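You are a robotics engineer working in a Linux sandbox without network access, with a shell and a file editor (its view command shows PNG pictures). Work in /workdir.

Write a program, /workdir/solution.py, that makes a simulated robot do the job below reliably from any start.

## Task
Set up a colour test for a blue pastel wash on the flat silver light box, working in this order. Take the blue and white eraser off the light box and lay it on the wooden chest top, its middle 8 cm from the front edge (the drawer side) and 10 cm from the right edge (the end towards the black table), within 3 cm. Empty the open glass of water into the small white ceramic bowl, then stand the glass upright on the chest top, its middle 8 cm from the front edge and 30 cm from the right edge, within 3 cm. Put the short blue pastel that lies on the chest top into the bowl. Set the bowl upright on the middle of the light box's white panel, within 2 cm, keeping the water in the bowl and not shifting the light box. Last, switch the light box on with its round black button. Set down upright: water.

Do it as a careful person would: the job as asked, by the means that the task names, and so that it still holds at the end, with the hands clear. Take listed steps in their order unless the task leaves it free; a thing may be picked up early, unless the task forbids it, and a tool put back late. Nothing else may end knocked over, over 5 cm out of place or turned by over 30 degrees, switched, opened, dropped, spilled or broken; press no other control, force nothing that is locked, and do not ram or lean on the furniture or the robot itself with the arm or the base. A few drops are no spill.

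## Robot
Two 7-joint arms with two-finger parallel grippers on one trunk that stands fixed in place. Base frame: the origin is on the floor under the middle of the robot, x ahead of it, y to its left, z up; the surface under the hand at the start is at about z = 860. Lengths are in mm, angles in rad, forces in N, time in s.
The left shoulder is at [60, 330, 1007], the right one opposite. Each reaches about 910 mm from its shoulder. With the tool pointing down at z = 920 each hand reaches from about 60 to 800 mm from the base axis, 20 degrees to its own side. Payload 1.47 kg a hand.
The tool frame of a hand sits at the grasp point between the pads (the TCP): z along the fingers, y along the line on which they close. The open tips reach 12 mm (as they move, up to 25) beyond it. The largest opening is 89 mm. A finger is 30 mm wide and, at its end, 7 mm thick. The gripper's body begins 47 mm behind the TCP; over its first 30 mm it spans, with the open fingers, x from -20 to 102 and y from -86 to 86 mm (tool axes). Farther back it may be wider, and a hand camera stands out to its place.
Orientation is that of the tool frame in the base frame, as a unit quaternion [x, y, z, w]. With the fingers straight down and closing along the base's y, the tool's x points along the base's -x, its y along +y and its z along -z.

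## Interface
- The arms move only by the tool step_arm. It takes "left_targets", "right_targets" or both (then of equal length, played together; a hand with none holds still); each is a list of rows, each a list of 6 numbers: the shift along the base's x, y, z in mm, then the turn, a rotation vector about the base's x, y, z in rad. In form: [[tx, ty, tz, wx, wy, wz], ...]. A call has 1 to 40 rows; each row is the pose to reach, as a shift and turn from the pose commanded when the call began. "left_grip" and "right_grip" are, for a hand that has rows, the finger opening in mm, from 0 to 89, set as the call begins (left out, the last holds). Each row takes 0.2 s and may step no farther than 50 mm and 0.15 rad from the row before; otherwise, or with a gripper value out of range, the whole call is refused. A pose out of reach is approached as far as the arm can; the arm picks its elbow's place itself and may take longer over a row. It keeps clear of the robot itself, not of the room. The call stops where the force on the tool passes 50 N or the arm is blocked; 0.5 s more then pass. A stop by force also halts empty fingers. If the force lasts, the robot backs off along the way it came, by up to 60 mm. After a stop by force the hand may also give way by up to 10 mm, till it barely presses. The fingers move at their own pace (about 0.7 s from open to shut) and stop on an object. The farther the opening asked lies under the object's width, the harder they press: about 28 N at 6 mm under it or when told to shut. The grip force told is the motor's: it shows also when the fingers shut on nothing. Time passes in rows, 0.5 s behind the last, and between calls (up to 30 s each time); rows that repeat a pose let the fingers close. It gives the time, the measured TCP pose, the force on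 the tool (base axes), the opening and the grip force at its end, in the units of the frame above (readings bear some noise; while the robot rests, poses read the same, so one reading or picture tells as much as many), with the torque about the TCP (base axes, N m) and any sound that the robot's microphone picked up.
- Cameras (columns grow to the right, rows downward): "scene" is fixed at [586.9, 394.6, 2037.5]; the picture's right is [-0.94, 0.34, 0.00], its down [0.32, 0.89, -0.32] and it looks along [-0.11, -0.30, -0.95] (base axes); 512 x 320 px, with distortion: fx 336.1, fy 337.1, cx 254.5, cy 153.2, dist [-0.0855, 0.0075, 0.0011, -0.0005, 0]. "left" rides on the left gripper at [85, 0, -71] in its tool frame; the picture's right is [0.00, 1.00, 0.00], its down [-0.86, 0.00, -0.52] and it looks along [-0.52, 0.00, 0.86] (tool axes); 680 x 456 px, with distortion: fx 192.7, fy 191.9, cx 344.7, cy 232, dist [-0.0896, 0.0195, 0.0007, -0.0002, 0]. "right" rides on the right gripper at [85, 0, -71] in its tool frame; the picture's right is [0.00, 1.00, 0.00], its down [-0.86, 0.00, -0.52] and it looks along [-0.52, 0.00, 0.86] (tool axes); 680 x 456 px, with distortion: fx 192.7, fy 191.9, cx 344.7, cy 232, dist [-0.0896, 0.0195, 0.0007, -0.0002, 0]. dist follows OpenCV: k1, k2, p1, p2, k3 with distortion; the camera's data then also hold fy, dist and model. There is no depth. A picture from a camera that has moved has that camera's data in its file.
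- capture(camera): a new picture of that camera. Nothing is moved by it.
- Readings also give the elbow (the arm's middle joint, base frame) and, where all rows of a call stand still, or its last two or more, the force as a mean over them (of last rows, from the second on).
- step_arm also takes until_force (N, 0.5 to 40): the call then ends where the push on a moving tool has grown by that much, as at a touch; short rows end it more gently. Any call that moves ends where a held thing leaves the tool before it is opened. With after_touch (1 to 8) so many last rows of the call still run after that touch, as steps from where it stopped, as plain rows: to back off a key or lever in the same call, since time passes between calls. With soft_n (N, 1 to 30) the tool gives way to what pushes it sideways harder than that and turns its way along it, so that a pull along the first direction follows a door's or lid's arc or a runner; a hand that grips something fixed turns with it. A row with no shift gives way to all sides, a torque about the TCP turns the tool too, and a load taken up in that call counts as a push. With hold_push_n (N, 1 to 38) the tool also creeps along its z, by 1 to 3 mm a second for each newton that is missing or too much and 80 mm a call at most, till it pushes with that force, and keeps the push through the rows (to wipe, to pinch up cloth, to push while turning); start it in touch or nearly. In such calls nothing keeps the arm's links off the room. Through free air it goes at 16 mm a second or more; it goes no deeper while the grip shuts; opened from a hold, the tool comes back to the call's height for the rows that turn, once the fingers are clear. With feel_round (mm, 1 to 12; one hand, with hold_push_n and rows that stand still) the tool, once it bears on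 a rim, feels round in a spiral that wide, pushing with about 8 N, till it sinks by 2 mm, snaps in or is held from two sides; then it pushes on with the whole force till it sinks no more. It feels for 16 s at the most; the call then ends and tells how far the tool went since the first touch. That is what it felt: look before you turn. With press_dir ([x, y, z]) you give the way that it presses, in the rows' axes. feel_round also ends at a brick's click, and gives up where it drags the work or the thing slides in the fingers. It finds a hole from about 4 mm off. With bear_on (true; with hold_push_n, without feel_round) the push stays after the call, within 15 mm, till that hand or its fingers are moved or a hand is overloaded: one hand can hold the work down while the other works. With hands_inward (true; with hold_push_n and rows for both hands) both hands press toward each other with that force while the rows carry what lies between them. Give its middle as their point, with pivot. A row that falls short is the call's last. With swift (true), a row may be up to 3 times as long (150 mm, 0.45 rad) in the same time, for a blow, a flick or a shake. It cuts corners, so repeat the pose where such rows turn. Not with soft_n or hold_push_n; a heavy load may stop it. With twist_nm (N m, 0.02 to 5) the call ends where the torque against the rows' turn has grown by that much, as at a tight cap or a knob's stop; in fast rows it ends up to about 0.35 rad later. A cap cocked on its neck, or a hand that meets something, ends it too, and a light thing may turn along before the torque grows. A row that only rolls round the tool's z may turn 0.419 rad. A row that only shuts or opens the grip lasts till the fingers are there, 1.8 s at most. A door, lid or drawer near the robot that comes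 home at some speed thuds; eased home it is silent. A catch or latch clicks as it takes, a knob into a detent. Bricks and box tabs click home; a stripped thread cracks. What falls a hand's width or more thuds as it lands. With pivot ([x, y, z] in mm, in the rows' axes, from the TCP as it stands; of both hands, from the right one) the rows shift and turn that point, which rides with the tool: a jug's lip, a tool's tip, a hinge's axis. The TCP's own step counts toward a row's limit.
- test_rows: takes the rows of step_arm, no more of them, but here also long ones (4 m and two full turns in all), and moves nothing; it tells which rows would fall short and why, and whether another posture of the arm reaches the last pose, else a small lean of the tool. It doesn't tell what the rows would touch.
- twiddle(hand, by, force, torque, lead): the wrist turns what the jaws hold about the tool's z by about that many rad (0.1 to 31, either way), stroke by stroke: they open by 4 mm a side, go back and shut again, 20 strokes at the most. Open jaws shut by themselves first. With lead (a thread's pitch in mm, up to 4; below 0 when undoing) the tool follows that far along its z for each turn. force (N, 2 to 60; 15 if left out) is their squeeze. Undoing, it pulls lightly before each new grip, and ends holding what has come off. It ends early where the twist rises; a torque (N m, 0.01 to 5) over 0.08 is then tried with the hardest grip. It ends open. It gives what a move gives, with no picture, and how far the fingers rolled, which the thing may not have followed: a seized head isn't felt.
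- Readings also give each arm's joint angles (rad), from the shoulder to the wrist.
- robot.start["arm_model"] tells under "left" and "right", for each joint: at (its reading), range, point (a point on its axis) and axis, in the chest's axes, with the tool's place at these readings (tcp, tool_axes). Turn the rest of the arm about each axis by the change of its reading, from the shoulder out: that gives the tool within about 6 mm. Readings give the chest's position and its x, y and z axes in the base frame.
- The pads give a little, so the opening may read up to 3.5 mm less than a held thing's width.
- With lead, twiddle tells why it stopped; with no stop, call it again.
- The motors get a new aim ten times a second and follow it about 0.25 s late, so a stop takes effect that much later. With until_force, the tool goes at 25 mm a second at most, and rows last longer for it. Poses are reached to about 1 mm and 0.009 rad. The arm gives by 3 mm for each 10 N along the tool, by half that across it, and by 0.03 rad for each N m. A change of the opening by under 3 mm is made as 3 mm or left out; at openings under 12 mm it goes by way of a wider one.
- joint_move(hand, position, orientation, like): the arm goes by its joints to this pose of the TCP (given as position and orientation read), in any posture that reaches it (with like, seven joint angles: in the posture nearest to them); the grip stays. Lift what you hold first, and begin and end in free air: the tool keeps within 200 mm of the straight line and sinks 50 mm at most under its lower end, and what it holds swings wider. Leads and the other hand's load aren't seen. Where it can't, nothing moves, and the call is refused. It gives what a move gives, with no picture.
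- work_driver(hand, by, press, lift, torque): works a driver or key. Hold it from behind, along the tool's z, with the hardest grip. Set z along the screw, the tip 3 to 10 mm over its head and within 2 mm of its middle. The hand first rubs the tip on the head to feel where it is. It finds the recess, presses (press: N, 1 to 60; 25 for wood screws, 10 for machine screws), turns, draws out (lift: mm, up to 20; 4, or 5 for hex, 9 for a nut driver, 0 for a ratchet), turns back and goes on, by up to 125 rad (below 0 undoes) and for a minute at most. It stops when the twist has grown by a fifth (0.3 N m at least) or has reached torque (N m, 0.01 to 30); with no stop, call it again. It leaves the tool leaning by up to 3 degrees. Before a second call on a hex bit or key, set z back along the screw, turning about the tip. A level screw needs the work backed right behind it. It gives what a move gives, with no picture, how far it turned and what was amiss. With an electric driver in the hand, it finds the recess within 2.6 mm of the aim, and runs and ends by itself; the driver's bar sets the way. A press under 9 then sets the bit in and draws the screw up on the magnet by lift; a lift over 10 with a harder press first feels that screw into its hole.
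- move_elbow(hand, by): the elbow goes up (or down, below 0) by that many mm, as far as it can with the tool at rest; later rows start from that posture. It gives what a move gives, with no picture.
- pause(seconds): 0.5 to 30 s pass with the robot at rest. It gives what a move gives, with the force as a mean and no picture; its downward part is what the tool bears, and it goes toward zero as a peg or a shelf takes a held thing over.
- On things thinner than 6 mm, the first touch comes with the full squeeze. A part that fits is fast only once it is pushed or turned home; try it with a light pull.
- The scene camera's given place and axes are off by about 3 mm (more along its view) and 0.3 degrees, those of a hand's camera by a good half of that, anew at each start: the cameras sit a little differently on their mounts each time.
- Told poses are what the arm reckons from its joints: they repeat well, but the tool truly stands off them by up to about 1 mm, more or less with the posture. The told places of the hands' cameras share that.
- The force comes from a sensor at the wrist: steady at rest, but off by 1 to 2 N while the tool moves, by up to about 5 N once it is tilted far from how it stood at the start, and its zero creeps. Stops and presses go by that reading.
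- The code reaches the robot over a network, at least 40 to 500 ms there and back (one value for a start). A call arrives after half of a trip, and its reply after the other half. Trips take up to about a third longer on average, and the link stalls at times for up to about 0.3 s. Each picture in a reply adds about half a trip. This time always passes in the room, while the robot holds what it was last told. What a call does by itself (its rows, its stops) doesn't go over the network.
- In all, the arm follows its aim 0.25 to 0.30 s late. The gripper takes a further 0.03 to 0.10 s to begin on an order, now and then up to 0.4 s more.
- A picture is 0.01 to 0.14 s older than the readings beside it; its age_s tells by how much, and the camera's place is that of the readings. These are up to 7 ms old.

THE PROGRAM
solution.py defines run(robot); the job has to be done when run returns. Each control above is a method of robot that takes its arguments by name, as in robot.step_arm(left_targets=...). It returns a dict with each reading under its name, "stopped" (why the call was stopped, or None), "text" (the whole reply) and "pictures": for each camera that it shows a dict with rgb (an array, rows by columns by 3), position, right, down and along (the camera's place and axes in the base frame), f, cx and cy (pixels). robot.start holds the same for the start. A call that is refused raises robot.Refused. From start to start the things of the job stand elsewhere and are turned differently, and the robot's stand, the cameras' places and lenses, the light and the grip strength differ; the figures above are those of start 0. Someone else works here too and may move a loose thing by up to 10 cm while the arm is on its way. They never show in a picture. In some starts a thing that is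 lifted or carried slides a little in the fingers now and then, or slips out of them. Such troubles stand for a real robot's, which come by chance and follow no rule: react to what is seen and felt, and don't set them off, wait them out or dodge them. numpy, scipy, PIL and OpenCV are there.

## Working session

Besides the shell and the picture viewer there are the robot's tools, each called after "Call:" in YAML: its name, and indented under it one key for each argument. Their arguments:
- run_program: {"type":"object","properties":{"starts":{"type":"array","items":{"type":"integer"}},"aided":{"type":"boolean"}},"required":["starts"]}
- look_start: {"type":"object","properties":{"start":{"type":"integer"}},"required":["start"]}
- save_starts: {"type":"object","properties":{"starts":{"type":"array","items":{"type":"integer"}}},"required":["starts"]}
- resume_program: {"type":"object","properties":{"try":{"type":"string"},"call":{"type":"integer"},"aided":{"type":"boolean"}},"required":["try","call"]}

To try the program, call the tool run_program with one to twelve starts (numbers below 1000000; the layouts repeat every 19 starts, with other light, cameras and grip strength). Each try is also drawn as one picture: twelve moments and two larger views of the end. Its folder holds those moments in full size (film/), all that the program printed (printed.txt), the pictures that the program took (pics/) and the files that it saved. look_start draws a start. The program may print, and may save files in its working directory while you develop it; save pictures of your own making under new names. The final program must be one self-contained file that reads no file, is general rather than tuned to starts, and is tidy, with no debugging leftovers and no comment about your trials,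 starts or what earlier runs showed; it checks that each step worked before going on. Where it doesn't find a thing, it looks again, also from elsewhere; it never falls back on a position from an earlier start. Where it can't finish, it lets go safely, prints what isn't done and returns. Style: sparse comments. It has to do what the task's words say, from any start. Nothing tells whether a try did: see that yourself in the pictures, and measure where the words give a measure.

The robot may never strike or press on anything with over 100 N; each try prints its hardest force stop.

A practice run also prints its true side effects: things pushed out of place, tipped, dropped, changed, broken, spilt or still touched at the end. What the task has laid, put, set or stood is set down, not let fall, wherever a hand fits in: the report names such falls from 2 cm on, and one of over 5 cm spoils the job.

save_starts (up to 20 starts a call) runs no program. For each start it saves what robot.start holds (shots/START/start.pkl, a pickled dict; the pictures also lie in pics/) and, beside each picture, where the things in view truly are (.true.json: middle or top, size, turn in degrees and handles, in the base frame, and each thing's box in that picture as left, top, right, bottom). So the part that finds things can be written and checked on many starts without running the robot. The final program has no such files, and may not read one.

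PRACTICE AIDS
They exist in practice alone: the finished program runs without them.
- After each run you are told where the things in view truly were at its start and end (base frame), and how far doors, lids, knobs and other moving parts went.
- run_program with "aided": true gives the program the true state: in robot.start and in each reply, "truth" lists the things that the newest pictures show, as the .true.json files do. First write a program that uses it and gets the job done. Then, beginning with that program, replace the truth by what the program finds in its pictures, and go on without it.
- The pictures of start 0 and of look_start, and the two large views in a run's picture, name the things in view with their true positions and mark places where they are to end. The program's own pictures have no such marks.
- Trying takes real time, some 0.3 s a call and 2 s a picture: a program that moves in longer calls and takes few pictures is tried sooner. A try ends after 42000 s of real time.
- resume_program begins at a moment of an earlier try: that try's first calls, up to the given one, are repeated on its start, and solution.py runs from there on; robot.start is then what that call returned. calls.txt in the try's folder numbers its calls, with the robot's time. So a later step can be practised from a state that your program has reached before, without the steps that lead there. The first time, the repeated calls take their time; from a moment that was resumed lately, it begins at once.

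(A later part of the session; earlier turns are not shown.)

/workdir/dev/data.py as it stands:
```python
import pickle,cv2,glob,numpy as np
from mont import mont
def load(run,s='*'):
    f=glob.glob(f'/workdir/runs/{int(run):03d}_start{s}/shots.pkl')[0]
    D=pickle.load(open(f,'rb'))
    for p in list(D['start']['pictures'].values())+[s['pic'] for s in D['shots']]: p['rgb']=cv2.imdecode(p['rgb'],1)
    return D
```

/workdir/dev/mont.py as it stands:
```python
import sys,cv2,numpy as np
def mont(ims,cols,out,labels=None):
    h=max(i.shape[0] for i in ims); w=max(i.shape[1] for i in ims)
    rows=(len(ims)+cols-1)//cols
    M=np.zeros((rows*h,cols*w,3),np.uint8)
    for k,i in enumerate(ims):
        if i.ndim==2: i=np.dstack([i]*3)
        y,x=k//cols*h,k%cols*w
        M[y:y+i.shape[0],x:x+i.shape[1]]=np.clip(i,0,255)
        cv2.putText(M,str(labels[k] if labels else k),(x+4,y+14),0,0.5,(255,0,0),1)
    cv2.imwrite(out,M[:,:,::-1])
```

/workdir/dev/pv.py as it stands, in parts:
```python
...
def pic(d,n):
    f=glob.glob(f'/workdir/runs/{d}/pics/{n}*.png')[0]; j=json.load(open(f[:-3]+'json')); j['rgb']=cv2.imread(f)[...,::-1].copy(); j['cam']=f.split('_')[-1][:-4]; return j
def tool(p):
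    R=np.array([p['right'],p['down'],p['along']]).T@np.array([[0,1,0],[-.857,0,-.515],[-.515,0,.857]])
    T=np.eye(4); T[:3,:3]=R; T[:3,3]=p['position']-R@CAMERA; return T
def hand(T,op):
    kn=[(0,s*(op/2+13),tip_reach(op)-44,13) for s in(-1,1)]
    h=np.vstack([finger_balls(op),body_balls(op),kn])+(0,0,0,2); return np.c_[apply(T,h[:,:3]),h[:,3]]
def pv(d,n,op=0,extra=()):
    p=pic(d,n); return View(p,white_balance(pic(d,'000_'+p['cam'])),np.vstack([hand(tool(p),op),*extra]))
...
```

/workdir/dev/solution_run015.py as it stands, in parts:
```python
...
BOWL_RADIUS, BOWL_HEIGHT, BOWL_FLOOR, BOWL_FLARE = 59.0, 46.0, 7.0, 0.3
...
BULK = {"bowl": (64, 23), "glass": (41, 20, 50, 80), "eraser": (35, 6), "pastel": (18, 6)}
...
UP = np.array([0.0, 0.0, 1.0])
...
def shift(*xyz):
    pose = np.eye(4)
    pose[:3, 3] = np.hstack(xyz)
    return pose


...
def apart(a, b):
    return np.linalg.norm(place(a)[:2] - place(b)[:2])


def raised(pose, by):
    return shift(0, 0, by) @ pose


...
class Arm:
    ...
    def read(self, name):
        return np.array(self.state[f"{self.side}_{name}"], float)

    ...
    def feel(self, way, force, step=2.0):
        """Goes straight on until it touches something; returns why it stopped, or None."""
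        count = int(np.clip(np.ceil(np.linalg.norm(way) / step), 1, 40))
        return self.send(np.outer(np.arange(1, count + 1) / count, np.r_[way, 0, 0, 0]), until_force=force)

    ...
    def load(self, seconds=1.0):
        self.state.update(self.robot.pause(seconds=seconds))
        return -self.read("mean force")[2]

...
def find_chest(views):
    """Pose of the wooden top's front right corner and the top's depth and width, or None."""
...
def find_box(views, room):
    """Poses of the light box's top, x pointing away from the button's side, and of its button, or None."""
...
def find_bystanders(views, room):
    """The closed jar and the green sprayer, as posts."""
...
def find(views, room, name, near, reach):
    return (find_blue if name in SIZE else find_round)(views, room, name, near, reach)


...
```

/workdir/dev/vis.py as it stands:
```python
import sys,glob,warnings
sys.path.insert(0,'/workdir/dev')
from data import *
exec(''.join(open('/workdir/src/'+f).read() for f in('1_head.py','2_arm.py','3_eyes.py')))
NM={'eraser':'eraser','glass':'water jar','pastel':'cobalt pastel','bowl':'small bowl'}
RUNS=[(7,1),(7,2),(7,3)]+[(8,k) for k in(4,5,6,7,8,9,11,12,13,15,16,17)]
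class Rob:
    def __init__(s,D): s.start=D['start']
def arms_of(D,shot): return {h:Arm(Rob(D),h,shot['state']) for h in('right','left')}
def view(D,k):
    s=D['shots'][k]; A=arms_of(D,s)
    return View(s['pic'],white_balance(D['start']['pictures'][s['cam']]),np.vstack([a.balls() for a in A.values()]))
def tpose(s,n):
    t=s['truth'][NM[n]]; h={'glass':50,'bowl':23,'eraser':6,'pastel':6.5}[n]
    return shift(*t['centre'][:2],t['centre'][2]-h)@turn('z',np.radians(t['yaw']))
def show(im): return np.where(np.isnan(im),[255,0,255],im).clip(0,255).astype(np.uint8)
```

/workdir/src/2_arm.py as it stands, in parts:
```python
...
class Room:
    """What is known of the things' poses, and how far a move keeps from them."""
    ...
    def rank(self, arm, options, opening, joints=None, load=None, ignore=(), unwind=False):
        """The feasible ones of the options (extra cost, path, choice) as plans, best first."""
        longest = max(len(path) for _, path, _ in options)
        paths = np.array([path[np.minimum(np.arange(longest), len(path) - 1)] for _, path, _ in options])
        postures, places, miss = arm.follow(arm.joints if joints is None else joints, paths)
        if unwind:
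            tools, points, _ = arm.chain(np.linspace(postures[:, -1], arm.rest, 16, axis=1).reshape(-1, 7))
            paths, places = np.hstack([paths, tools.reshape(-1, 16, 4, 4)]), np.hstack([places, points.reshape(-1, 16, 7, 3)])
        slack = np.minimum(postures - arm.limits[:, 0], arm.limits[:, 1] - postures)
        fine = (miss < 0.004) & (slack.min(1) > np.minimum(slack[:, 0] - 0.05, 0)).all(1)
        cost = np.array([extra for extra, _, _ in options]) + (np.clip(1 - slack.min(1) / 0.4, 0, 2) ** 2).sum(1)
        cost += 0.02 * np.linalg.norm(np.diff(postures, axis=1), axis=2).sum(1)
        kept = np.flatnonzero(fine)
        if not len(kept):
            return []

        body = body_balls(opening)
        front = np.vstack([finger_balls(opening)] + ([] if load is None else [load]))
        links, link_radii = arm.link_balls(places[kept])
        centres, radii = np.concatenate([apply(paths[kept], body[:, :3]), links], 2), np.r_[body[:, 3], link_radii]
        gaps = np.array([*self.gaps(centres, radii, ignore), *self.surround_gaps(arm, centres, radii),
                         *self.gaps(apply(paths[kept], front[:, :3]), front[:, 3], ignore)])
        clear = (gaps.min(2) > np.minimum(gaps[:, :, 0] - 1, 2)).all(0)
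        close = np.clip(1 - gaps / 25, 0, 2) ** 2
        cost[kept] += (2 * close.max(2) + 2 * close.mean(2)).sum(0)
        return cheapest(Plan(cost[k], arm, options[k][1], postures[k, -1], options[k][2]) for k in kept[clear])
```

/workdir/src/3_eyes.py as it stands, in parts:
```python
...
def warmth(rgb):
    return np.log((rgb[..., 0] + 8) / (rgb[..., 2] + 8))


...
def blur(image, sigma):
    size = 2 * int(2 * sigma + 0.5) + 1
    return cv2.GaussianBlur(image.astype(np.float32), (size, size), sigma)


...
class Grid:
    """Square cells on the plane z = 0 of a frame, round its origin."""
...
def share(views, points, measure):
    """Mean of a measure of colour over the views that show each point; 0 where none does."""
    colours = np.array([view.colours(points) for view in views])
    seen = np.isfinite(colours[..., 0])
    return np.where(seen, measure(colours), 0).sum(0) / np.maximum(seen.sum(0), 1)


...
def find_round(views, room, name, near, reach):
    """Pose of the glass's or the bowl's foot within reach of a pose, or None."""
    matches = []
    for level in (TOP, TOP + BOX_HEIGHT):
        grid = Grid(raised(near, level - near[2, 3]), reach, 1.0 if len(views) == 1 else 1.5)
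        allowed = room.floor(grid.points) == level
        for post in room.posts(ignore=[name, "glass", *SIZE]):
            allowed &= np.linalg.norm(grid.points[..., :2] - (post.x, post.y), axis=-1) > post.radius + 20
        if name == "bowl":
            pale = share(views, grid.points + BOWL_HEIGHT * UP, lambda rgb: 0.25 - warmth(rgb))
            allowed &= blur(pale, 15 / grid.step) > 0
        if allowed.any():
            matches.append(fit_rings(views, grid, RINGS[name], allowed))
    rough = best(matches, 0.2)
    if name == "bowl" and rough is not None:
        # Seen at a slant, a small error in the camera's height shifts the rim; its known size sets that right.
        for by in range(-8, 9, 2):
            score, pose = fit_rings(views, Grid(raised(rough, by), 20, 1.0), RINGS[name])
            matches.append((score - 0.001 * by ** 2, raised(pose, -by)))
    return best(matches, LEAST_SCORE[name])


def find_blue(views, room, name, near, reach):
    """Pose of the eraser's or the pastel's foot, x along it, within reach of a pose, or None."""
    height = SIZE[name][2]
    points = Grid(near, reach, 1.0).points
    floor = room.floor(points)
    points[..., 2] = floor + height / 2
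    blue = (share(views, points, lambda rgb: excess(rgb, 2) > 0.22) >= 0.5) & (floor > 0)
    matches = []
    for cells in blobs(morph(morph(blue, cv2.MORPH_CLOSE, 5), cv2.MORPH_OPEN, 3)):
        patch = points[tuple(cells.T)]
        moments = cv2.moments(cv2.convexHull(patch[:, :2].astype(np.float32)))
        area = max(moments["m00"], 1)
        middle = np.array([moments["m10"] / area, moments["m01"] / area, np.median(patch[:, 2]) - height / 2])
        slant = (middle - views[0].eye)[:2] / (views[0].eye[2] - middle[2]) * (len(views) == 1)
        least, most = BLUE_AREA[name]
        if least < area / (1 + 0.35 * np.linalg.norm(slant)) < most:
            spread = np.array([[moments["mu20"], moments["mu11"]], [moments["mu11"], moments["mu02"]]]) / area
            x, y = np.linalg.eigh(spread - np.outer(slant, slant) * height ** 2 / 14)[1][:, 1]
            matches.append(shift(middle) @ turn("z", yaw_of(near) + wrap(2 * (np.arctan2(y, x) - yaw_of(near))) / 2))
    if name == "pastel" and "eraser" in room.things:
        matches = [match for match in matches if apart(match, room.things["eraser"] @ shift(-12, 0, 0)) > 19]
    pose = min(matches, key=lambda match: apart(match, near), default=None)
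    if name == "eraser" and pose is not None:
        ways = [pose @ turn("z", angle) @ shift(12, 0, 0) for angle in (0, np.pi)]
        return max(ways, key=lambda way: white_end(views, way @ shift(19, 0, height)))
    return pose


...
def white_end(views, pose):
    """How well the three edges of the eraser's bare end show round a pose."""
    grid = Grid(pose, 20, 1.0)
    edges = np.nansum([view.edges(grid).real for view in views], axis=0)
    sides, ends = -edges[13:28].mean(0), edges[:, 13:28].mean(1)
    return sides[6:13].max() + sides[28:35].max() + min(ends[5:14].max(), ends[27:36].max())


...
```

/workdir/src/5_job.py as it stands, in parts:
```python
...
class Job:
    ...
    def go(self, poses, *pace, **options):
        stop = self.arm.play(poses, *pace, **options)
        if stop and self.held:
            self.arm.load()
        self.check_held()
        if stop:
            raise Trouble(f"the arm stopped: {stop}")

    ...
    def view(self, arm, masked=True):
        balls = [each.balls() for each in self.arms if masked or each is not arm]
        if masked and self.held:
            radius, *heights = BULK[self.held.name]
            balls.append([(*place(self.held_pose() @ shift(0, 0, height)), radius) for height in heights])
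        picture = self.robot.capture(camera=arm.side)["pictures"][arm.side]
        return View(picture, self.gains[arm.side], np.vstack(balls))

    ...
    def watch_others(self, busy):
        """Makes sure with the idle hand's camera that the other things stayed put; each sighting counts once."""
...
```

```bash
cd /workdir; sed -n 800,1240p solution.py
```

```text
        yield abs(aside) / 400 + 2 * overhang, [pose @ grip.hold for pose in (first, ends[0], via, ends[1], last)]


def plan_carry(room, grip, ends):
    """Plans that bring a held thing to one of the ends (cost, tool poses to finish with, choice), low if it can be."""
    plans = []
    for dear, height in ((0, CARRY_HEIGHT), (1.5, 86), (3, 125), (4, 170)):
        if plans and plans[0].cost < dear + 2.5:
            break
        options = [(dear + cost + extra, through(*route, *poses[1:]), (route, choice))
                   for cost, poses, choice in ends for extra, route in routes(room, grip, poses[0], height)]
        plans = cheapest(plans + room.rank(grip.arm, options, min(grip.width + 16, WIDE_OPEN), grip.joints,
                                           load_balls(grip.name, grip.hold), room.moving_with(grip.name)))
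    return plans


def plan_put(room, grip, goal):
    """Plans to set a held thing down at the goal, turned in any way."""
    yaw = yaw_of(grip.pose @ np.linalg.inv(grip.hold))
    heights = (BOWL_HEIGHT + 4, 4) if grip.name == "pastel" else (4,)
    return plan_carry(room, grip, [
        (0.1 * abs(by), [shift(place(goal) + height * UP) @ turn("z", yaw + by) @ grip.hold for height in heights], None)
        for by in np.linspace(-2.1, 2.1, 15)])


def plan_pour(room, grip):
    """Plans to pour, straight ahead if that can be done, else over a lip to one side or with a sweep."""
    def plans(dear, twists, low):
        ends = []
        for by, twist, (cost, *begin) in product(np.linspace(-1.2, 1.2, 9), twists, ((0, 78, 100), (1, 16, 142))):
            style = Pour(facing(grip.pose) + by, *twist, *begin, low)
            ends.append((dear + cost, pouring(room.things["bowl"], grip.hold, style, np.linspace(0, POUR_TILT, 12)), style))
        return plan_carry(room, grip, ends)

    return (plans(0, [(0, 0)], 13)
            or plans(1.5, [(0, 0), (0, 0.8), (0, -0.8), (0.6, 0), (-0.6, 0), (0.6, 1.6), (-0.6, -1.6)], 28))


def plan_grasp(room, name, sequel, tried):
    """Plans for those grasps after which the sequel, which plans from a grip on, can be done too."""
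    def drawback(pose):
        repeats = sum(alike(pose, old, 30, 0.25) for old in tried)
        return repeats ** 2 + 1.5 * room.hides(name, pose @ shift(0, 0, -STANDOFF))

    ignore = room.moving_with(name) + ["box"] * int(room.things[name][2, 3] > TOP + BOX_HEIGHT / 2)
    plans = []
    for arm, (width, opening, holds) in product(room.arms, grasps(name)):
        poses = [room.things[name] @ hold for _, hold in holds]
        options = [(cost + drawback(pose), through(*way_to(arm, pose @ shift(0, 0, -STANDOFF)), pose),
                    (hold, width, opening)) for pose, (cost, hold) in zip(poses, holds)]
        plans += room.rank(arm, options, opening, ignore=ignore)
    whole = []
    for count, plan in enumerate(cheapest(plans)[:40]):
        if whole and (count >= 10 or min(done.cost for done in whole) < plan.cost + 0.3):
            break
        after = sequel(Grip(name, plan.arm, plan.path[-1], plan.joints, *plan.choice[:2]))
        if after:
            whole.append(plan._replace(cost=plan.cost + after[0].cost))
    return whole


# ---------------------------------------------------------------- the job

class Job:
    def __init__(self, robot):
        self.robot = robot
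        state = dict(robot.start)
        self.arms = self.right, self.left = Arm(robot, "right", state), Arm(robot, "left", state)
        self.gains = {arm.side: white_balance(robot.start["pictures"][arm.side]) for arm in self.arms}
        self.room = Room(self.arms)
        self.things = self.room.things
        self.arm, self.held = self.right, None
        self.tried, self.alarms = [], []
        self.settled = dict.fromkeys(WITHIN, False)
        self.poured = self.lit = False

    # ---- moving

    def go(self, poses, *pace, **options):
        stop = self.arm.play(poses, *pace, **options)
        if stop and self.held:
            self.arm.load()
        self.check_held()
        if stop:
            raise Trouble(f"the arm stopped: {stop}")

    def park(self, arm):
        if not alike(arm.pose, arm.home, 5, 0.05):
            stop = arm.play(self.choose(plan_retreat(self.room, arm), "draw the hand back").path, 45, 0.13)
            if stop:
                raise Trouble(f"the arm stopped: {stop}")
        if abs(arm.joints - arm.rest).max() > 0.3 or not alike(arm.pose, arm.home, 5, 0.05):
            arm.unwind()

    @staticmethod
    def choose(plans, what):
        for plan in cheapest(plans)[:12]:
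            if plan.arm.can_follow(plan.path):
                return plan
        raise Trouble(f"found no clear way to {what}")

    # ---- looking

    def view(self, arm, masked=True):
        balls = [each.balls() for each in self.arms if masked or each is not arm]
        if masked and self.held:
            radius, *heights = BULK[self.held.name]
            balls.append([(*place(self.held_pose() @ shift(0, 0, height)), radius) for height in heights])
        picture = self.robot.capture(camera=arm.side)["pictures"][arm.side]
        return View(picture, self.gains[arm.side], np.vstack(balls))

    def spot(self, name, views, reach=None):
        """Looks for a thing within reach of its last place, or all over the top; notes its pose if it shows."""
        near, reach = (self.things[name], reach) if reach else (self.room.middle, self.room.chest_size / 2)
        pose = find(views, self.room, name, near, reach)
        if pose is not None:
            self.room.move(name, pose)
        return pose is not None

    def survey(self, needed):
        """Finds the things from above, adding viewpoints while one that is needed is missing."""
        for arm in (self.arm, self.room.other(self.arm)):
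            self.park(arm)
        self.arm = self.right
        views = [self.view(arm) for arm in self.arms]
        for stations in STATIONS:
            chest = find_chest(views)
            corner = chest[0] if chest else shift(self.right.shoulder[:2] + (220, 0), TOP)
            for station in stations:
                path = through(*self.arm.swing(self.arm.pose, corner @ shift(station, 290) @ pointing(0, 0.54)))
                if self.room.rank(self.arm, [(0, path, None)], 0):
                    self.arm.play(path, 45, 0.13, grip=0)
                    views.append(self.view(self.arm))
            missing = self.take_stock(views, needed)
            if not missing:
                break
        self.park(self.arm)
        if missing:
            raise Trouble(f"could not find the {missing[0]}")

    def take_stock(self, views, needed):
        """Notes all that the views show; returns the names of what is needed but not found."""
        if "chest" not in self.things:
            chest = find_chest(views)
            if not chest:
                return ["chest"]
            self.things["chest"], self.room.chest_size = chest
        box = find_box(views, self.room)
        if box:
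            self.things["box"], self.things["button"] = box
        elif not self.lit:
            return ["light box"]
        self.room.bystanders = max(find_bystanders(views, self.room), self.room.bystanders, key=len)
        missing = []
        for name in BULK:
            if name == "pastel" and self.lit:  # the panel's glare washes its colour out
                continue
            found = self.spot(name, views) or (name in SIZE and any(self.spot(name, [view]) for view in views[::-1]))
            if not found and name in needed:
                missing.append(name)
        return missing

    def bowl_shift(self):
        """Looks for the bowl again, with the other hand if need be; returns how far it is from its last place."""
        before = self.things["bowl"]
        for arm in (self.arm, self.room.other(self.arm)):
            if self.spot("bowl", [self.view(arm)], 130):
                return apart(before, self.things["bowl"])
        raise Trouble("lost sight of the bowl")

    def watch_others(self, busy):
        """Makes sure with the idle hand's camera that the other things stayed put; each sighting counts once."""
        view = self.view(self.room.other(self.arm))
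        for name in BULK.keys() & self.things.keys() - set(self.room.moving_with(busy)):
            pose = find([view], self.room, name, self.things[name], 110)
            if pose is not None and all(apart(pose, known) > 30 for known in (self.things[name], *self.alarms)):
                self.alarms.append(pose)
                self.room.move(name, pose)
                raise Trouble(f"the {name} has been moved")

    # ---- taking, carrying and setting down

    def take(self, name, sequel):
        plan = self.choose(plan_grasp(self.room, name, sequel, self.tried), f"take the {name}")
        self.tried.append(plan.path[-1])
        self.arm = arm = plan.arm
        hold, width, opening = plan.choice
        self.go(way_to(arm, plan.path[-1] @ shift(0, 0, -STANDOFF)), grip=opening)
        standoff = arm.pose
        try:
            self.close_in(name, hold)
            if not -4 < arm.grip(max(width - 9, 0)) - width < 7:
                arm.grip(opening)
                raise Trouble(f"the fingers missed the {name}")
        except Trouble:
            arm.play([standoff], 15)
            raise
        self.held = Grip(name, arm, arm.pose, arm.joints, hold, arm.opening)

    def close_in(self, name, hold):
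        """Puts the open fingers round a thing, making sure on the way that it is still there."""
        arm = self.arm
        self.confirm(name, 16, refine=True)
        self.watch_others(name)
        grasp = self.things[name] @ hold
        self.go([grasp @ shift(0, 0, -STANDOFF), grasp @ shift(0, 0, -STANDOFF / 2)], 12)
        self.confirm(name, 11)
        for force in (2.5, 3.5):
            arm.feel(place(grasp) - place(arm.pose), force, 3.5)
            if (place(grasp) - place(arm.pose)) @ grasp[:3, 2] < 3:
                break
        else:
            raise Trouble(f"something is in the way at the {name}")
        if name not in SIZE:
            self.confirm(name, 11)
        self.watch_others(name)

    def confirm(self, name, slack, refine=False):
        if self.room.hides(name, self.arm.pose):
            return
        before = self.things[name]
        if not self.spot(name, [self.view(self.arm)], 60) or apart(before, self.things[name]) > slack:
            raise Trouble(f"the {name} is no longer where it was")
        turned = wrap(yaw_of(self.things[name]) - yaw_of(before))
        if abs(turned) > 0.35:
            raise Trouble(f"the {name} has turned")
        if not refine:
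            self.room.move(name, before)

    def grip_now(self):
        return self.held._replace(pose=self.arm.pose, joints=self.arm.joints)

    def held_pose(self):
        return self.arm.pose @ np.linalg.inv(self.held.hold)

    def check_held(self):
        if self.held and (self.arm.opening < self.held.width - 5 or self.arm.read("gripper_force") < 3):
            name, self.held = self.held.name, None
            self.arm.play([raised(self.arm.pose, 40)], 14, grip=self.arm.opening + 25)
            raise Trouble(f"the {name} slipped out of the fingers")

    def check_seat(self):
        """Looks how the upright glass or bowl sits in the fingers."""
        name, hold = self.held.name, self.held.hold
        meant = self.held_pose() @ turn("z", facing(hold))
        found = find_held(self.view(self.arm, masked=False), name, meant)
        if found is None:
            raise Trouble(f"the {name} sits askew in the fingers")
        drop = meant[2, 3] - found[2, 3]
        if drop > 11:
            self.held = self.held._replace(hold=raised(hold, drop))
            raise Trouble(f"the {name} slid down in the fingers")

    def carry(self, route):
        """Lifts the held thing and takes it along a route, to stop above the route's end."""
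        name = self.held.name
        for poses, step in ((route[1:2], 8), (route[2:-1], 28 if name in SIZE else 17)):
            self.go(poses, step, 0.07)
            if name not in SIZE:
                self.check_seat()

    def set_down(self, floor):
        """Lowers the held thing till it bears on the floor under it, lets go and backs off."""
        arm, name = self.arm, self.held.name
        height = self.held_pose()[2, 3] - floor
        if height > 24:
            self.go([raised(arm.pose, 20 - height)], 8)
        for force in np.array([0, 1, 2]) + {"glass": 3.5, "bowl": 4.5}.get(name, 2.0):
            touched = arm.feel((floor - 40 - self.held_pose()[2, 3]) * UP, force)
            self.check_held()
            if touched and self.held_pose()[2, 3] - floor < 10:
                break
        if self.held_pose()[2, 3] - floor > 19:
            raise Trouble(f"something is under the {name}")
        self.release(floor)

    def release(self, floor):
        pose, held, self.held = self.held_pose(), self.held, None
        self.room.move(held.name, shift(place(pose)[:2], floor) @ turn("z", yaw_of(pose)))
        self.arm.grip(held.width + 16)
        free = self.arm.pose @ shift(0, 0, -14)
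        self.arm.play([free, raised(free, 50)], 14)

    def put(self, goal):
        plan = self.choose(plan_put(self.room, self.grip_now(), goal), f"set the {self.held.name} down")
        self.carry(plan.choice[0])
        self.watch_others(self.held.name)
        self.set_down(goal[2, 3])

    def let_go(self):
        """Sets what is held down on the nearest free spot."""
        here = self.held_pose()
        outline = load_balls(self.held.name, np.eye(4))
        for offset in np.vstack([ring(0, 0, 1)] + [ring(radius, 0, 8) for radius in (30, 60, 100, 150, 200)]):
            spot = shift(offset) @ here
            floors = self.room.floor(apply(spot, outline[:, :3] * 1.2))
            spot[2, 3] = floors[0]
            if floors.min() == floors.max() > 0:
                for plan in plan_put(self.room, self.grip_now(), spot)[:1]:
                    if offset.any():
                        self.go(plan.choice[0][1:-1], 10, 0.05)
                    return self.set_down(floors[0])
        raise Trouble(f"found no free spot for the {self.held.name}")

    # ---- the steps

    def goal(self, name):
        if name == "pastel":
            return raised(self.things["bowl"], BOWL_FLOOR)
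        return self.things["box"] @ shift(PANEL_MIDDLE) if name == "bowl" else self.room.on_chest(*FROM_EDGES[name])

    def placed(self, name):
        """Whether a thing is at its goal; once accepted there, it gets some slack against measuring noise."""
        self.settled[name] = apart(self.things[name], self.goal(name)) < WITHIN[name] + 5 * self.settled[name]
        return self.settled[name]

    def aim(self, name):
        """The goal, or a spot just beside it that leaves the fingers more room at the things still to be taken."""
        goal = self.goal(name)
        if name not in FROM_EDGES:
            return goal
        spots = [shift(offset) @ goal for offset in np.vstack([ring(0, 0, 1), ring(7, 0, 12), ring(13, 0, 12)])]
        return min(spots, key=lambda spot: sum(max(0.0, room - apart(spot, self.things[other])) ** 2
                                               for other, room in ROOM_FOR[name].items() if other in self.things))

    def move(self, name):
        self.take(name, lambda grip: plan_put(self.room, grip, self.aim(name)))
        self.put(self.aim(name))

    def bring_to_bowl(self, name, sequel):
        """Takes a thing and carries it to the bowl, following the bowl if that has been moved."""
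        self.take(name, sequel)
        for _ in range(3):
            route, choice = self.choose(sequel(self.grip_now()), f"bring the {name} to the bowl").choice
            self.carry(route)
            if self.bowl_shift() < 9:
                return choice
        raise Trouble("the bowl does not stay in place")

    def empty_glass(self):
        style = self.bring_to_bowl("glass", lambda grip: plan_pour(self.room, grip))
        arm, bowl = self.arm, self.things["bowl"]

        def tip(start, end, pace):
            self.go(pouring(bowl, self.held.hold, style, np.linspace(start, end, 20)), 12, pace)

        try:
            tip(0, READY_TILT, 0.05)
            if self.bowl_shift() > 12:
                raise Trouble("the bowl has been moved")
            full = arm.load()
            tip(READY_TILT, POUR_TILT, POUR_PACE)
            loads = [arm.load(1.5), arm.load(1.5)]
            while loads[-2] - loads[-1] > 0.03 and len(loads) < 6:
                loads.append(arm.load(1.5))
            tip(POUR_TILT, READY_TILT, 0.1)
            lighter, tint = full - arm.load(), water_tint(self.view(arm), bowl)
            self.poured = lighter > 0.15 or tint > 0.04
        finally:
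            if self.held:
                tip(np.arccos(min(self.held_pose()[2, 2], 1)), 0, 0.07)
        if not self.poured:
            raise Trouble("no water came out of the glass")
        self.put(self.aim("glass"))

    def sink_pastel(self):
        self.bring_to_bowl("pastel", lambda grip: plan_put(self.room, grip, self.goal("pastel")))
        self.set_down(self.goal("pastel")[2, 3])

    def switch_on(self):
        presses = [self.things["button"] @ pointing(azimuth, 0) @ shift(0, 0, -tip_reach(0)) for azimuth in compass(12)]
        plans = []
        for arm in self.arms:
            options = [(0, through(*way_to(arm, raised(press, STANDOFF)), press), press) for press in presses]
            plans += self.room.rank(arm, options, 0, ignore=["box"])
        plan = self.choose(plans, "reach the button")
        self.arm, above = plan.arm, raised(plan.choice, STANDOFF)
        self.go(way_to(self.arm, above), grip=0)
        dark = glow(self.view(self.arm), self.room)
        self.lit = dark > 0.62
        for force in (8, 18, 36):
            if not self.lit:
                self.go([raised(plan.choice, 8)], 15)
                self.arm.feel(-(12 + 0.35 * force) * UP, force, 1.0)
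                self.go([above], 15)
                self.lit = glow(self.view(self.arm), self.room) > min(dark + 0.3, 0.62)
        if not self.lit:
            raise Trouble("the panel stayed dark")

    def work(self):
        """Looks, does the first step that does not hold yet, and so on; returns the steps left undone."""
        steps = [
            Step("lay the eraser on the chest top", ["eraser"], lambda: self.placed("eraser"), lambda: self.move("eraser")),
            Step("empty the glass into the bowl", ["glass", "bowl"], lambda: self.poured, self.empty_glass),
            Step("stand the glass on the chest top", ["glass"], lambda: self.placed("glass"), lambda: self.move("glass")),
            Step("put the pastel into the bowl", ["pastel", "bowl"], lambda: self.placed("pastel"), self.sink_pastel),
            Step("set the bowl on the panel", ["bowl"], lambda: self.placed("bowl"), lambda: self.move("bowl")),
            Step("switch the light box on", [], lambda: self.lit, self.switch_on)]
        todo, tries = steps, Counter()
        while tries[todo[0].words] < 9:
            try:
                self.survey({name for step in todo for name in step.needs})
                todo = [step for step in steps if not step.holds()]
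                if not todo:
                    break
                todo[0].act()
            except (Trouble, self.robot.Refused) as trouble:
                print(f"Trying to {todo[0].words}: {trouble}.")
                if not self.recover():
                    break
            tries[todo[0].words] += 1
        return todo

    def recover(self):
        """Frees the hand; returns whether it is empty."""
        for _ in range(3):
            try:
                if self.held:
                    self.let_go()
            except (Trouble, self.robot.Refused) as trouble:
                print(f"Letting go: {trouble}.")
        return not self.held


def run(robot):
    job = Job(robot)
    undone = job.work()
    if job.held:
        print(f"Still holding the {job.held.name}: there is no safe place for it.")
    else:
        with suppress(Trouble, robot.Refused):
            job.park(job.arm)
    print("Not done: " + "; ".join(step.words for step in undone) + "." if undone else "The colour test is set up.")
```

```bash
cd /workdir; ls runs | tail -15; for s in 1915 1922; do d=$(ls -d runs/015*$s*); echo $d; cat $d/printed.txt; head -30 $d/calls.txt | cut -c1-110; ls $d/pics | head -60 | tr '\n' ' '; echo; done; cat dev/t_pics.py; cat dev/t_bowl3.py; cat dev/t_fa.py; cat dev/pv.py
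```

```text
014_start1909
014_start1910
014_start1911
015_start1912
015_start1913
015_start1914
015_start1915
015_start1916
015_start1917
015_start1918
015_start1919
015_start1920
015_start1921
015_start1922
015_start1925
runs/015_start1915
Trying to lay the eraser on the chest top: the eraser is no longer where it was.
The colour test is set up.
1 0.2 s test_rows
2 0.4 s test_rows
3 0.5 s test_rows
4 0.7 s test_rows
5 0.8 s test_rows
6 5.8 s step_arm
7 7.3 s joint_move
8 7.6 s test_rows
9 7.7 s test_rows
10 7.9 s test_rows
11 8.0 s test_rows
12 8.2 s test_rows
13 13.2 s step_arm
14 14.8 s joint_move
15 15.0 s capture
16 15.2 s capture
17 19.5 s step_arm
18 19.7 s capture
19 22.3 s step_arm
20 22.5 s capture
21 25.1 s step_arm
22 25.2 s capture
23 31.2 s test_rows
24 33.7 s step_arm
25 36.7 s test_rows
26 41.6 s step_arm
27 41.8 s capture
28 42.0 s capture
29 44.6 s step_arm
30 44.8 s capture
000_left.json 000_left.png 000_right.json 000_right.png 000_scene.json 000_scene.png 017_right.json 017_right.png 018_left.json 018_left.png 021_right.json 021_right.png 023_right.json 023_right.png 026_right.json 026_right.png 033_left.json 033_left.png 035_right.json 035_right.png 037_left.json 037_left.png 042_right.json 042_right.png 044_left.json 044_left.png 046_right.json 046_right.png 049_right.json 049_right.png 051_right.json 051_right.png 059_left.json 059_left.png 061_right.json 061_right.png 063_left.json 063_left.png 066_right.json 066_right.png 072_right.json 072_right.png 082_right.json 082_right.png 083_left.json 083_left.png 086_right.json 086_right.png 088_right.json 088_right.png 090_right.json 090_right.png 098_right.json 098_right.png 099_left.json 099_left.png 102_right.json 102_right.png 104_right.json 104_right.png 
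runs/015_start1922
Trying to lay the eraser on the chest top: the eraser is no longer where it was.
The colour test is set up.
1 0.3 s test_rows
2 6.7 s step_arm
3 8.1 s joint_move
4 8.4 s test_rows
5 8.6 s test_rows
6 8.8 s test_rows
7 9.0 s test_rows
8 9.2 s test_rows
9 14.3 s step_arm
10 16.0 s joint_move
11 16.2 s capture
12 16.6 s capture
13 20.8 s step_arm
14 21.0 s capture
15 23.8 s step_arm
16 24.0 s capture
17 26.7 s step_arm
18 26.9 s capture
19 33.2 s test_rows
20 35.6 s step_arm
21 36.7 s joint_move
22 40.5 s test_rows
23 45.2 s step_arm
24 45.4 s capture
25 45.8 s capture
26 48.5 s step_arm
27 48.7 s capture
28 50.8 s step_arm
29 51.1 s test_rows
30 55.9 s step_arm
000_left.json 000_left.png 000_right.json 000_right.png 000_scene.json 000_scene.png 013_right.json 013_right.png 014_left.json 014_left.png 017_right.json 017_right.png 019_right.json 019_right.png 022_right.json 022_right.png 030_left.json 030_left.png 031_right.json 031_right.png 034_left.json 034_left.png 040_right.json 040_right.png 041_left.json 041_left.png 043_right.json 043_right.png 046_right.json 046_right.png 048_right.json 048_right.png 056_left.json 056_left.png 057_right.json 057_right.png 060_left.json 060_left.png 063_right.json 063_right.png 069_right.json 069_right.png 079_right.json 079_right.png 080_left.json 080_left.png 083_right.json 083_right.png 085_right.json 085_right.png 087_right.json 087_right.png 095_right.json 095_right.png 096_left.json 096_left.png 098_right.json 098_right.png 101_right.json 101_right.png 
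import sys,cv2,glob
from mont import mont
ims=[];L=[]
for a in sys.argv[2:]:
    s,ns=a.split(':')
    for n in ns.split(','):
        f=glob.glob(f'/workdir/runs/{sys.argv[1]}_start{s}/pics/{n}_*.png')[0]
        ims.append(cv2.imread(f)[90:350,150:540,::-1].copy()); L.append(s+' '+f.split('/')[-1][:-4])
mont(ims,4,'/tmp/a.png',L)
from vis import *
import vis,collections
warnings.simplefilter('ignore')
src=open('/tmp/eyes_old.py').read(); ns=dict(vars(vis)); exec(src[src.index('def find_round'):src.index('def find_blue')],ns); old=ns['find_round']
E=collections.defaultdict(list)
for f in sorted(sum([glob.glob(f'/workdir/runs/{int(r):03d}_start*') for r in sys.argv[1:]],[])):
    run,st=int(f.split('/')[-1][:3]),int(f.split('start')[1])
    D=load(run,st); S=D['shots']
    V=[view(D,k) for k in range(5)]
    room=Room([]); room.things['chest'],room.chest_size=find_chest(V); room.things['box']=find_box(V,room)[0]; room.bystanders=find_bystanders(V,room)
    def both(tag,V,t,near,reach):
        E[tag].append([np.nan if p is None else apart(p,t) for p in (g(V,room,'bowl',near,reach) for g in (old,find_round))])
        if E[tag][-1][1]>15: print(run,st,tag,E[tag][-1])
    both('survey',V,tpose(S[4],'bowl'),room.middle,room.chest_size/2)
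    kl=[k for k,s in enumerate(S) if 'switch_on' in s['stack']][0]; both('onbox',[view(D,k) for k in range(kl-5,kl)],tpose(S[kl],'bowl'),room.middle,room.chest_size/2)
    if run>12: both('lit',[view(D,k) for k in range(kl+2,kl+7)],tpose(S[kl],'bowl'),room.middle,room.chest_size/2)
    kp=max(k for k,s in enumerate(S) if 'sink_pastel' in s['stack'])
    for k,s in enumerate(S):
        t=tpose(s,'bowl')
        if abs(t[2,3]-860)>2: continue
        if 'bowl_shift' in s['stack']:
            B=[a.balls() for a in arms_of(D,s).values()]
            if 'empty_glass' in s['stack']:
                g=np.array(s['truth']['water jar']['centre']); tcp=min((place(a.pose) for a in arms_of(D,s).values()),key=lambda q:np.linalg.norm(q-g))
                B.append([(*(g+(tcp-g)*f),41) for f in(-1,0,1)])
            both('shift',[View(s['pic'],white_balance(D['start']['pictures'][s['cam']]),np.vstack(B))],t,t,130)
        elif 'confirm' in s['stack'] and k>kp: both('confirm',[view(D,k)],t,t,60)
        elif 'watch_others' in s['stack'] and k<kp: both('watch',[view(D,k)],t,t,110)
for tag,e in E.items():
    e=np.array(e); print(tag,len(e),'none',np.isnan(e).sum(0),'mean',np.nanmean(e,0).round(1),'max',np.nanmax(e,0).round(1))
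from pv import *
d='015_start1917'; room=mkroom(584,110); near=shift(360,-260,860); ims=[];L=[]
for n in ('180','187','190','202','209','212'):
    v=pv(d,n,42 if n not in('180','202') else 0); p=find_blue([v],room,'eraser',near,60)
    G=Grid(raised(near,6),60,1.); C=v.colours(G.points); m=excess(C,2)>0.22
    sl=np.linalg.norm((place(near)-v.eye)[:2])/(v.eye[2]-860)
    print(n,None if p is None else (np.round(place(p)),round(np.degrees(yaw_of(p)))),'area',m.sum(),round(m.sum()/(1+.35*sl)),'slant %.2f'%sl)
    if p is not None: print('   ends',[round(float(white_end([v],p@shift(-12,0,0)@turn('z',a)@shift(31,0,12))),2) for a in(0,np.pi)])
    if n in('187','190'): ims.append(cv2.resize(show(C),(440,440))); L.append(n)
d='015_start1913'; room=mkroom(534,60); t=shift(430,-180,860)
T=tool(pic(d,'076')); v=pv(d,'077',89,[hand(T,89)]); p=find_round([v],room,'bowl',t,110)
print(None if p is None else place(p),[round(float(fit_rings([v],Grid(q,8,1.),RINGS['bowl'])[0]),2) for q in (t,p) if q is not None])
im=cv2.resize(show(v.rgb),None,fx=4,fy=4); raw=cv2.resize(pic(d,'077')['rgb'],None,fx=4,fy=4)
for q,c in ((t,(0,255,0)),(p,(255,0,0))):
    if q is not None:
        for x,y in proj(v,apply(q,ring(58.5,45,24))): cv2.circle(im,(int(4*x+2),int(4*y+2)),1,c,-1)
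x,y=(4*proj(v,place(t)[None])[0]).astype(int)
ims+=[a[y-220:y+220,x-220:x+220].copy() for a in (raw,im)]; L+=['077']*2
mont(ims,4,'/tmp/a.png',L)
from vis import *
import json
warnings.simplefilter('ignore')
def pic(d,n):
    f=glob.glob(f'/workdir/runs/{d}/pics/{n}*.png')[0]; j=json.load(open(f[:-3]+'json')); j['rgb']=cv2.imread(f)[...,::-1].copy(); j['cam']=f.split('_')[-1][:-4]; return j
def tool(p):
    R=np.array([p['right'],p['down'],p['along']]).T@np.array([[0,1,0],[-.857,0,-.515],[-.515,0,.857]])
    T=np.eye(4); T[:3,:3]=R; T[:3,3]=p['position']-R@CAMERA; return T
def hand(T,op):
    kn=[(0,s*(op/2+13),tip_reach(op)-44,13) for s in(-1,1)]
    h=np.vstack([finger_balls(op),body_balls(op),kn])+(0,0,0,2); return np.c_[apply(T,h[:,:3]),h[:,3]]
def pv(d,n,op=0,extra=()):
    p=pic(d,n); return View(p,white_balance(pic(d,'000_'+p['cam'])),np.vstack([hand(tool(p),op),*extra]))
def mkroom(cx,cy):
    room=Room([]); room.things['chest']=shift(cx-264,cy-430,860); room.chest_size=np.array([520,860.]); room.things['box']=shift(cx-54,cy+180,882); return room
def proj(v,P):
    l=(P-v.eye)@v.axes.T
    return cv2.projectPoints(l,np.zeros(3),np.zeros(3),np.array([[v.focal[0],0,v.centre[0]],[0,v.focal[1],v.centre[1]],[0,0,1]]),v.lens)[0][:,0]
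```

```bash
cd /workdir/dev; python t_pics.py 015 1915:021,033,037,046 1922:017,030,034,043
```

```text
(no output)
```

View /tmp/a.png

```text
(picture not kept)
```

```bash
cd /workdir; cat build.sh; diff solution.py dev/solution_run015.py && echo same; cat dev/vis.py; cp src/3_eyes.py /tmp/eyes_old.py; cd dev; python t_fa.py
```

```text
#!/bin/sh
cd /workdir; cat src/[1-5]_*.py $1 > solution.py; python -m pyflakes solution.py 2>/dev/null; python -c "import ast;ast.parse(open('solution.py').read())"; wc -l solution.py
same
import sys,glob,warnings
sys.path.insert(0,'/workdir/dev')
from data import *
exec(''.join(open('/workdir/src/'+f).read() for f in('1_head.py','2_arm.py','3_eyes.py')))
NM={'eraser':'eraser','glass':'water jar','pastel':'cobalt pastel','bowl':'small bowl'}
RUNS=[(7,1),(7,2),(7,3)]+[(8,k) for k in(4,5,6,7,8,9,11,12,13,15,16,17)]
class Rob:
    def __init__(s,D): s.start=D['start']
def arms_of(D,shot): return {h:Arm(Rob(D),h,shot['state']) for h in('right','left')}
def view(D,k):
    s=D['shots'][k]; A=arms_of(D,s)
    return View(s['pic'],white_balance(D['start']['pictures'][s['cam']]),np.vstack([a.balls() for a in A.values()]))
def tpose(s,n):
    t=s['truth'][NM[n]]; h={'glass':50,'bowl':23,'eraser':6,'pastel':6.5}[n]
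    return shift(*t['centre'][:2],t['centre'][2]-h)@turn('z',np.radians(t['yaw']))
def show(im): return np.where(np.isnan(im),[255,0,255],im).clip(0,255).astype(np.uint8)
180 (array([ 371., -266.,  860.]), -158) area 625 574 slant 0.25
   ends [2.39, 1.07]
187 (array([ 366., -268.,  860.]), -160) area 710 559 slant 0.77
   ends [1.58, 0.66]
190 (array([ 388., -260.,  860.]), 21) area 743 566 slant 0.89
   ends [1.18, 1.07]
202 (array([ 371., -266.,  860.]), -159) area 621 571 slant 0.25
   ends [2.37, 0.84]
209 (array([ 373., -267.,  860.]), -159) area 714 648 slant 0.29
   ends [2.77, 1.16]
212 (array([ 374., -267.,  860.]), -158) area 745 656 slant 0.39
   ends [2.64, 0.91]
[ 451. -131.  860.] [0.25, 0.42]
```

```bash
cd /workdir; python - <<'E'
import re
p='src/3_eyes.py'; s=open(p).read()
old="        return max(ways, key=lambda way: white_end(views, way @ shift(19, 0, height)))\n"
new="        return max(ways, key=lambda way: white_end(views, way @ shift(19, 0, height)) + 0.4 * (apart(way, near) < 11))\n"
assert old in s; open(p,'w').write(s.replace(old,new))
p='src/5_job.py'; s=open(p).read()
old="""                self.go([raised(plan.choice, 8)], 15)
                self.arm.feel("""
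new="""                self.go([raised(plan.choice, 8)], 15)
                self.watch_others("button")
                self.arm.feel("""
assert old in s; open(p,'w').write(s.replace(old,new))
E
cat > dev/t_pale.py <<'E'
from pv import *
import collections
def stats(V,t):
    G=Grid(t,40,1.); P=G.points+BOWL_HEIGHT*UP; c=40
    w=blur(share(V,P,lambda r:np.ones(r.shape[:-1])),15)[c,c]
    return [w,blur(share(V,P,warmth),15)[c,c]/max(w,1e-6),blur(share(V,P,lambda r:warmth(r)>0.25),15)[c,c]/max(w,1e-6)]
d='015_start1913'; T=tool(pic(d,'076')); v=pv(d,'077',89,[hand(T,89)])
print('false',np.round(stats([v],shift(451,-131,860)),2),'true',np.round(stats([v],shift(430,-180,860)),2))
E=collections.defaultdict(list)
for f in sorted(sum([glob.glob(f'/workdir/runs/{r:03d}_start*') for r in (10,12,13)],[])):
    run,st=int(f.split('/')[-1][:3]),int(f.split('start')[1])
    D=load(run,st); S=D['shots']
    E['survey'].append(stats([view(D,k) for k in range(5)],tpose(S[4],'bowl')))
    kp=max(k for k,s in enumerate(S) if 'sink_pastel' in s['stack'])
    for k,s in enumerate(S):
        t=tpose(s,'bowl')
        if abs(t[2,3]-860)>2: continue
        tag='shift' if 'bowl_shift' in s['stack'] else 'confirm' if 'confirm' in s['stack'] and k>kp else 'watch' if 'watch_others' in s['stack'] and k<kp else None
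        if tag: E[tag].append(stats([view(D,k)],t))
for tag,e in E.items():
    e=np.array(e); e=e[e[:,0]>0.5]
    print(tag,len(e),'warmth',np.percentile(e[:,1],[50,90,97,100]).round(2),'woodshare',np.percentile(e[:,2],[50,90,97,100]).round(2))
E
cd dev; export OMP_NUM_THREADS=1; time python t_pale.py
```

```text
false [0.75 0.19 0.3 ] true [0.01 0.09 0.  ]
survey 36 warmth [0.09 0.1  0.1  0.11] woodshare [0. 0. 0. 0.]
watch 251 warmth [0.08 0.1  0.1  0.13] woodshare [0. 0. 0. 0.]
shift 107 warmth [0.09 0.1  0.11 0.11] woodshare [0.   0.   0.   0.02]
confirm 108 warmth [-0.    0.04  0.05  0.08] woodshare [0. 0. 0. 0.]
real	0m45.225s
user	0m40.245s
sys	0m3.592s
```

```bash
cd /workdir; python - <<'E'
p='src/3_eyes.py'; s=open(p).read()
old="lambda rgb: 0.25 - warmth(rgb))"
new="lambda rgb: np.where(warmth(rgb) < 0.25, 1, -6))"
assert old in s; open(p,'w').write(s.replace(old,new))
E
awk 'length>125{print FILENAME": "FNR": "length}' src/*.py; tail -3 src/2_arm.py | cat -A | cut -c1-60; head -3 src/3_eyes.py | cat -A | cut -c1-60
cd dev; export OMP_NUM_THREADS=1; python t_fa.py; nproc; (python t_bowl3.py 12 10 > /tmp/b1.txt 2>&1 & python t_bowl3.py 13 > /tmp/b2.txt 2>&1 & python t_1906.py > /tmp/b3.txt 2>&1; wait); cat /tmp/b1.txt /tmp/b2.txt /tmp/b3.txt
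```

```text
src/2_arm.py: 265: 126
        cost[kept] += (2 * close.max(2) + 2 * close.mean(2))
        return cheapest(Plan(cost[k], arm, options[k][1], po
$
$
$
# ----------------------------------------------------------
180 (array([ 371., -266.,  860.]), -158) area 625 574 slant 0.25
   ends [2.39, 1.07]
187 (array([ 366., -268.,  860.]), -160) area 710 559 slant 0.77
   ends [1.58, 0.66]
190 (array([ 366., -268.,  860.]), -159) area 743 566 slant 0.89
   ends [1.07, 1.18]
202 (array([ 371., -266.,  860.]), -159) area 621 571 slant 0.25
   ends [2.37, 0.84]
209 (array([ 373., -267.,  860.]), -159) area 714 648 slant 0.29
   ends [2.77, 1.16]
212 (array([ 374., -267.,  860.]), -158) area 745 656 slant 0.39
   ends [2.64, 0.91]
None [0.25]
1
survey 24 none [0 0] mean [3.3 3.3] max [7.4 7.4]
onbox 24 none [0 0] mean [3.8 3.8] max [8. 8.]
watch 195 none [24 24] mean [4.5 4.5] max [9.5 9.5]
shift 74 none [1 1] mean [2.5 2.5] max [5.8 5.8]
confirm 72 none [0 0] mean [2.5 2.5] max [4.5 4.5]
survey 12 none [0 0] mean [3.5 3.5] max [5.1 5.1]
onbox 12 none [0 0] mean [3.7 3.7] max [8. 8.]
lit 12 none [0 0] mean [3.8 3.8] max [7.4 7.4]
watch 101 none [18 18] mean [5.3 5.3] max [12.7 12.7]
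shift 37 none [1 1] mean [2.3 2.3] max [5.8 5.8]
confirm 36 none [0 0] mean [2. 2.] max [4.1 4.1]
159_left 0.51 [ 513. -246.  860.] warm -0.04 [0.42, 0.42, 0.44, 0.46, 0.48, 0.51, 0.56, 0.59, 0.6, 0.58, 0.53]
162_left 0.4 [ 517. -246.  860.] warm -0.02 [0.3, 0.29, 0.31, 0.32, 0.36, 0.4, 0.46, 0.52, 0.55, 0.55, 0.42]
165_left 0.34 [ 521. -248.  860.] warm 0.01 [0.24, 0.25, 0.25, 0.26, 0.29, 0.34, 0.39, 0.47, 0.53, 0.32, 0.2]
184_left 0.5 [ 512. -247.  860.] warm -0.04 [0.39, 0.4, 0.43, 0.46, 0.47, 0.5, 0.54, 0.58, 0.6, 0.58, 0.53]
187_left 0.46 [ 515. -249.  860.] warm -0.02 [0.32, 0.35, 0.38, 0.38, 0.42, 0.46, 0.49, 0.54, 0.56, 0.52, 0.47]
189_left 0.35 [ 519. -250.  860.] warm 0.00 [0.22, 0.21, 0.26, 0.32, 0.33, 0.35, 0.4, 0.47, 0.55, 0.37, 0.23]
208_right 0.58 [ 511. -241.  860.] warm -0.03 [0.39, 0.43, 0.48, 0.53, 0.56, 0.58, 0.58, 0.55, 0.5, 0.43, 0.39]
211_right 0.56 [ 511. -242.  860.] warm -0.00 [0.34, 0.39, 0.43, 0.49, 0.54, 0.56, 0.54, 0.48, 0.42, 0.41, 0.36]
213_right 0.55 [ 511. -241.  860.] warm 0.02 [0.28, 0.33, 0.36, 0.41, 0.46, 0.55, 0.55, 0.47, 0.42, 0.34, 0.26]
159_left [ 510. -243.  860.]
162_left [ 508. -242.  860.]
165_left [ 507. -243.  860.]
184_left [ 507. -242.  860.]
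187_left [ 507. -242.  860.]
189_left [ 507. -242.  860.]
```

```bash
cd /workdir; python - <<'E'
p='src/2_arm.py'; s=open(p).read()
old="""            paths, places = np.hstack([paths, tools.reshape(-1, 16, 4, 4)]), np.hstack([places, points.reshape(-1, 16, 7, 3)])
"""
new="""            paths = np.hstack([paths, tools.reshape(-1, 16, 4, 4)])
            places = np.hstack([places, points.reshape(-1, 16, 7, 3)])
"""
if old in s: s=s.replace(old,new)
open(p,'w').write(s.rstrip('\n')+'\n')
E
cat > dev/t_btn.py <<'E'
from vis import *
import collections
warnings.simplefilter('ignore')
E=collections.defaultdict(list)
for f in sorted(sum([glob.glob(f'/workdir/runs/{r:03d}_start*') for r in (10,12,13)],[])):
    run,st=int(f.split('/')[-1][:3]),int(f.split('start')[1])
    D=load(run,st); S=D['shots']; V=[view(D,k) for k in range(5)]
    room=Room([]); room.things['chest'],room.chest_size=find_chest(V); room.things['box']=find_box(V,room)[0]; room.bystanders=find_bystanders(V,room)
    kl=[k for k,s in enumerate(S) if 'switch_on' in s['stack']][0]
    for n in BULK: room.things[n]=tpose(S[kl],n)
    for k in (kl-5,kl-4):
        v=view(D,k)
        for n in BULK:
            p=find([v],room,n,room.things[n],110); e=np.nan if p is None else apart(p,room.things[n]); E[S[k]['cam'],n].append(e)
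            if e>25: print(run,st,S[k]['cam'],n,round(e))
for k,e in E.items(): print(k,len(e),'none',np.isnan(e).sum(),'max',np.round(np.nanmax(e),1))
E
cd dev; export OMP_NUM_THREADS=1; time python t_btn.py
```

```text
13 92 right bowl 55
13 93 right pastel 27
('right', 'bowl') 36 none 0 max 55.5
('right', 'glass') 36 none 9 max 11.7
('right', 'eraser') 36 none 0 max 7.2
('right', 'pastel') 36 none 15 max 27.3
('left', 'bowl') 36 none 0 max 7.2
('left', 'glass') 36 none 15 max 17.2
('left', 'eraser') 36 none 13 max 20.4
('left', 'pastel') 36 none 15 max 6.1
real	2m2.772s
user	1m56.132s
sys	0m5.887s
```

```bash
cd /workdir; ./build.sh; diff dev/solution_run015.py solution.py
```

```text
1233 solution.py
394c394,395
<             paths, places = np.hstack([paths, tools.reshape(-1, 16, 4, 4)]), np.hstack([places, points.reshape(-1, 16, 7, 3)])
---
>             paths = np.hstack([paths, tools.reshape(-1, 16, 4, 4)])
>             places = np.hstack([places, points.reshape(-1, 16, 7, 3)])
415d415
< 
636c636
<             pale = share(views, grid.points + BOWL_HEIGHT * UP, lambda rgb: 0.25 - warmth(rgb))
---
>             pale = share(views, grid.points + BOWL_HEIGHT * UP, lambda rgb: np.where(warmth(rgb) < 0.25, 1, -6))
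673c673
<         return max(ways, key=lambda way: white_end(views, way @ shift(19, 0, height)))
---
>         return max(ways, key=lambda way: white_end(views, way @ shift(19, 0, height)) + 0.4 * (apart(way, near) < 11))
1182a1183
>                 self.watch_others("button")
```

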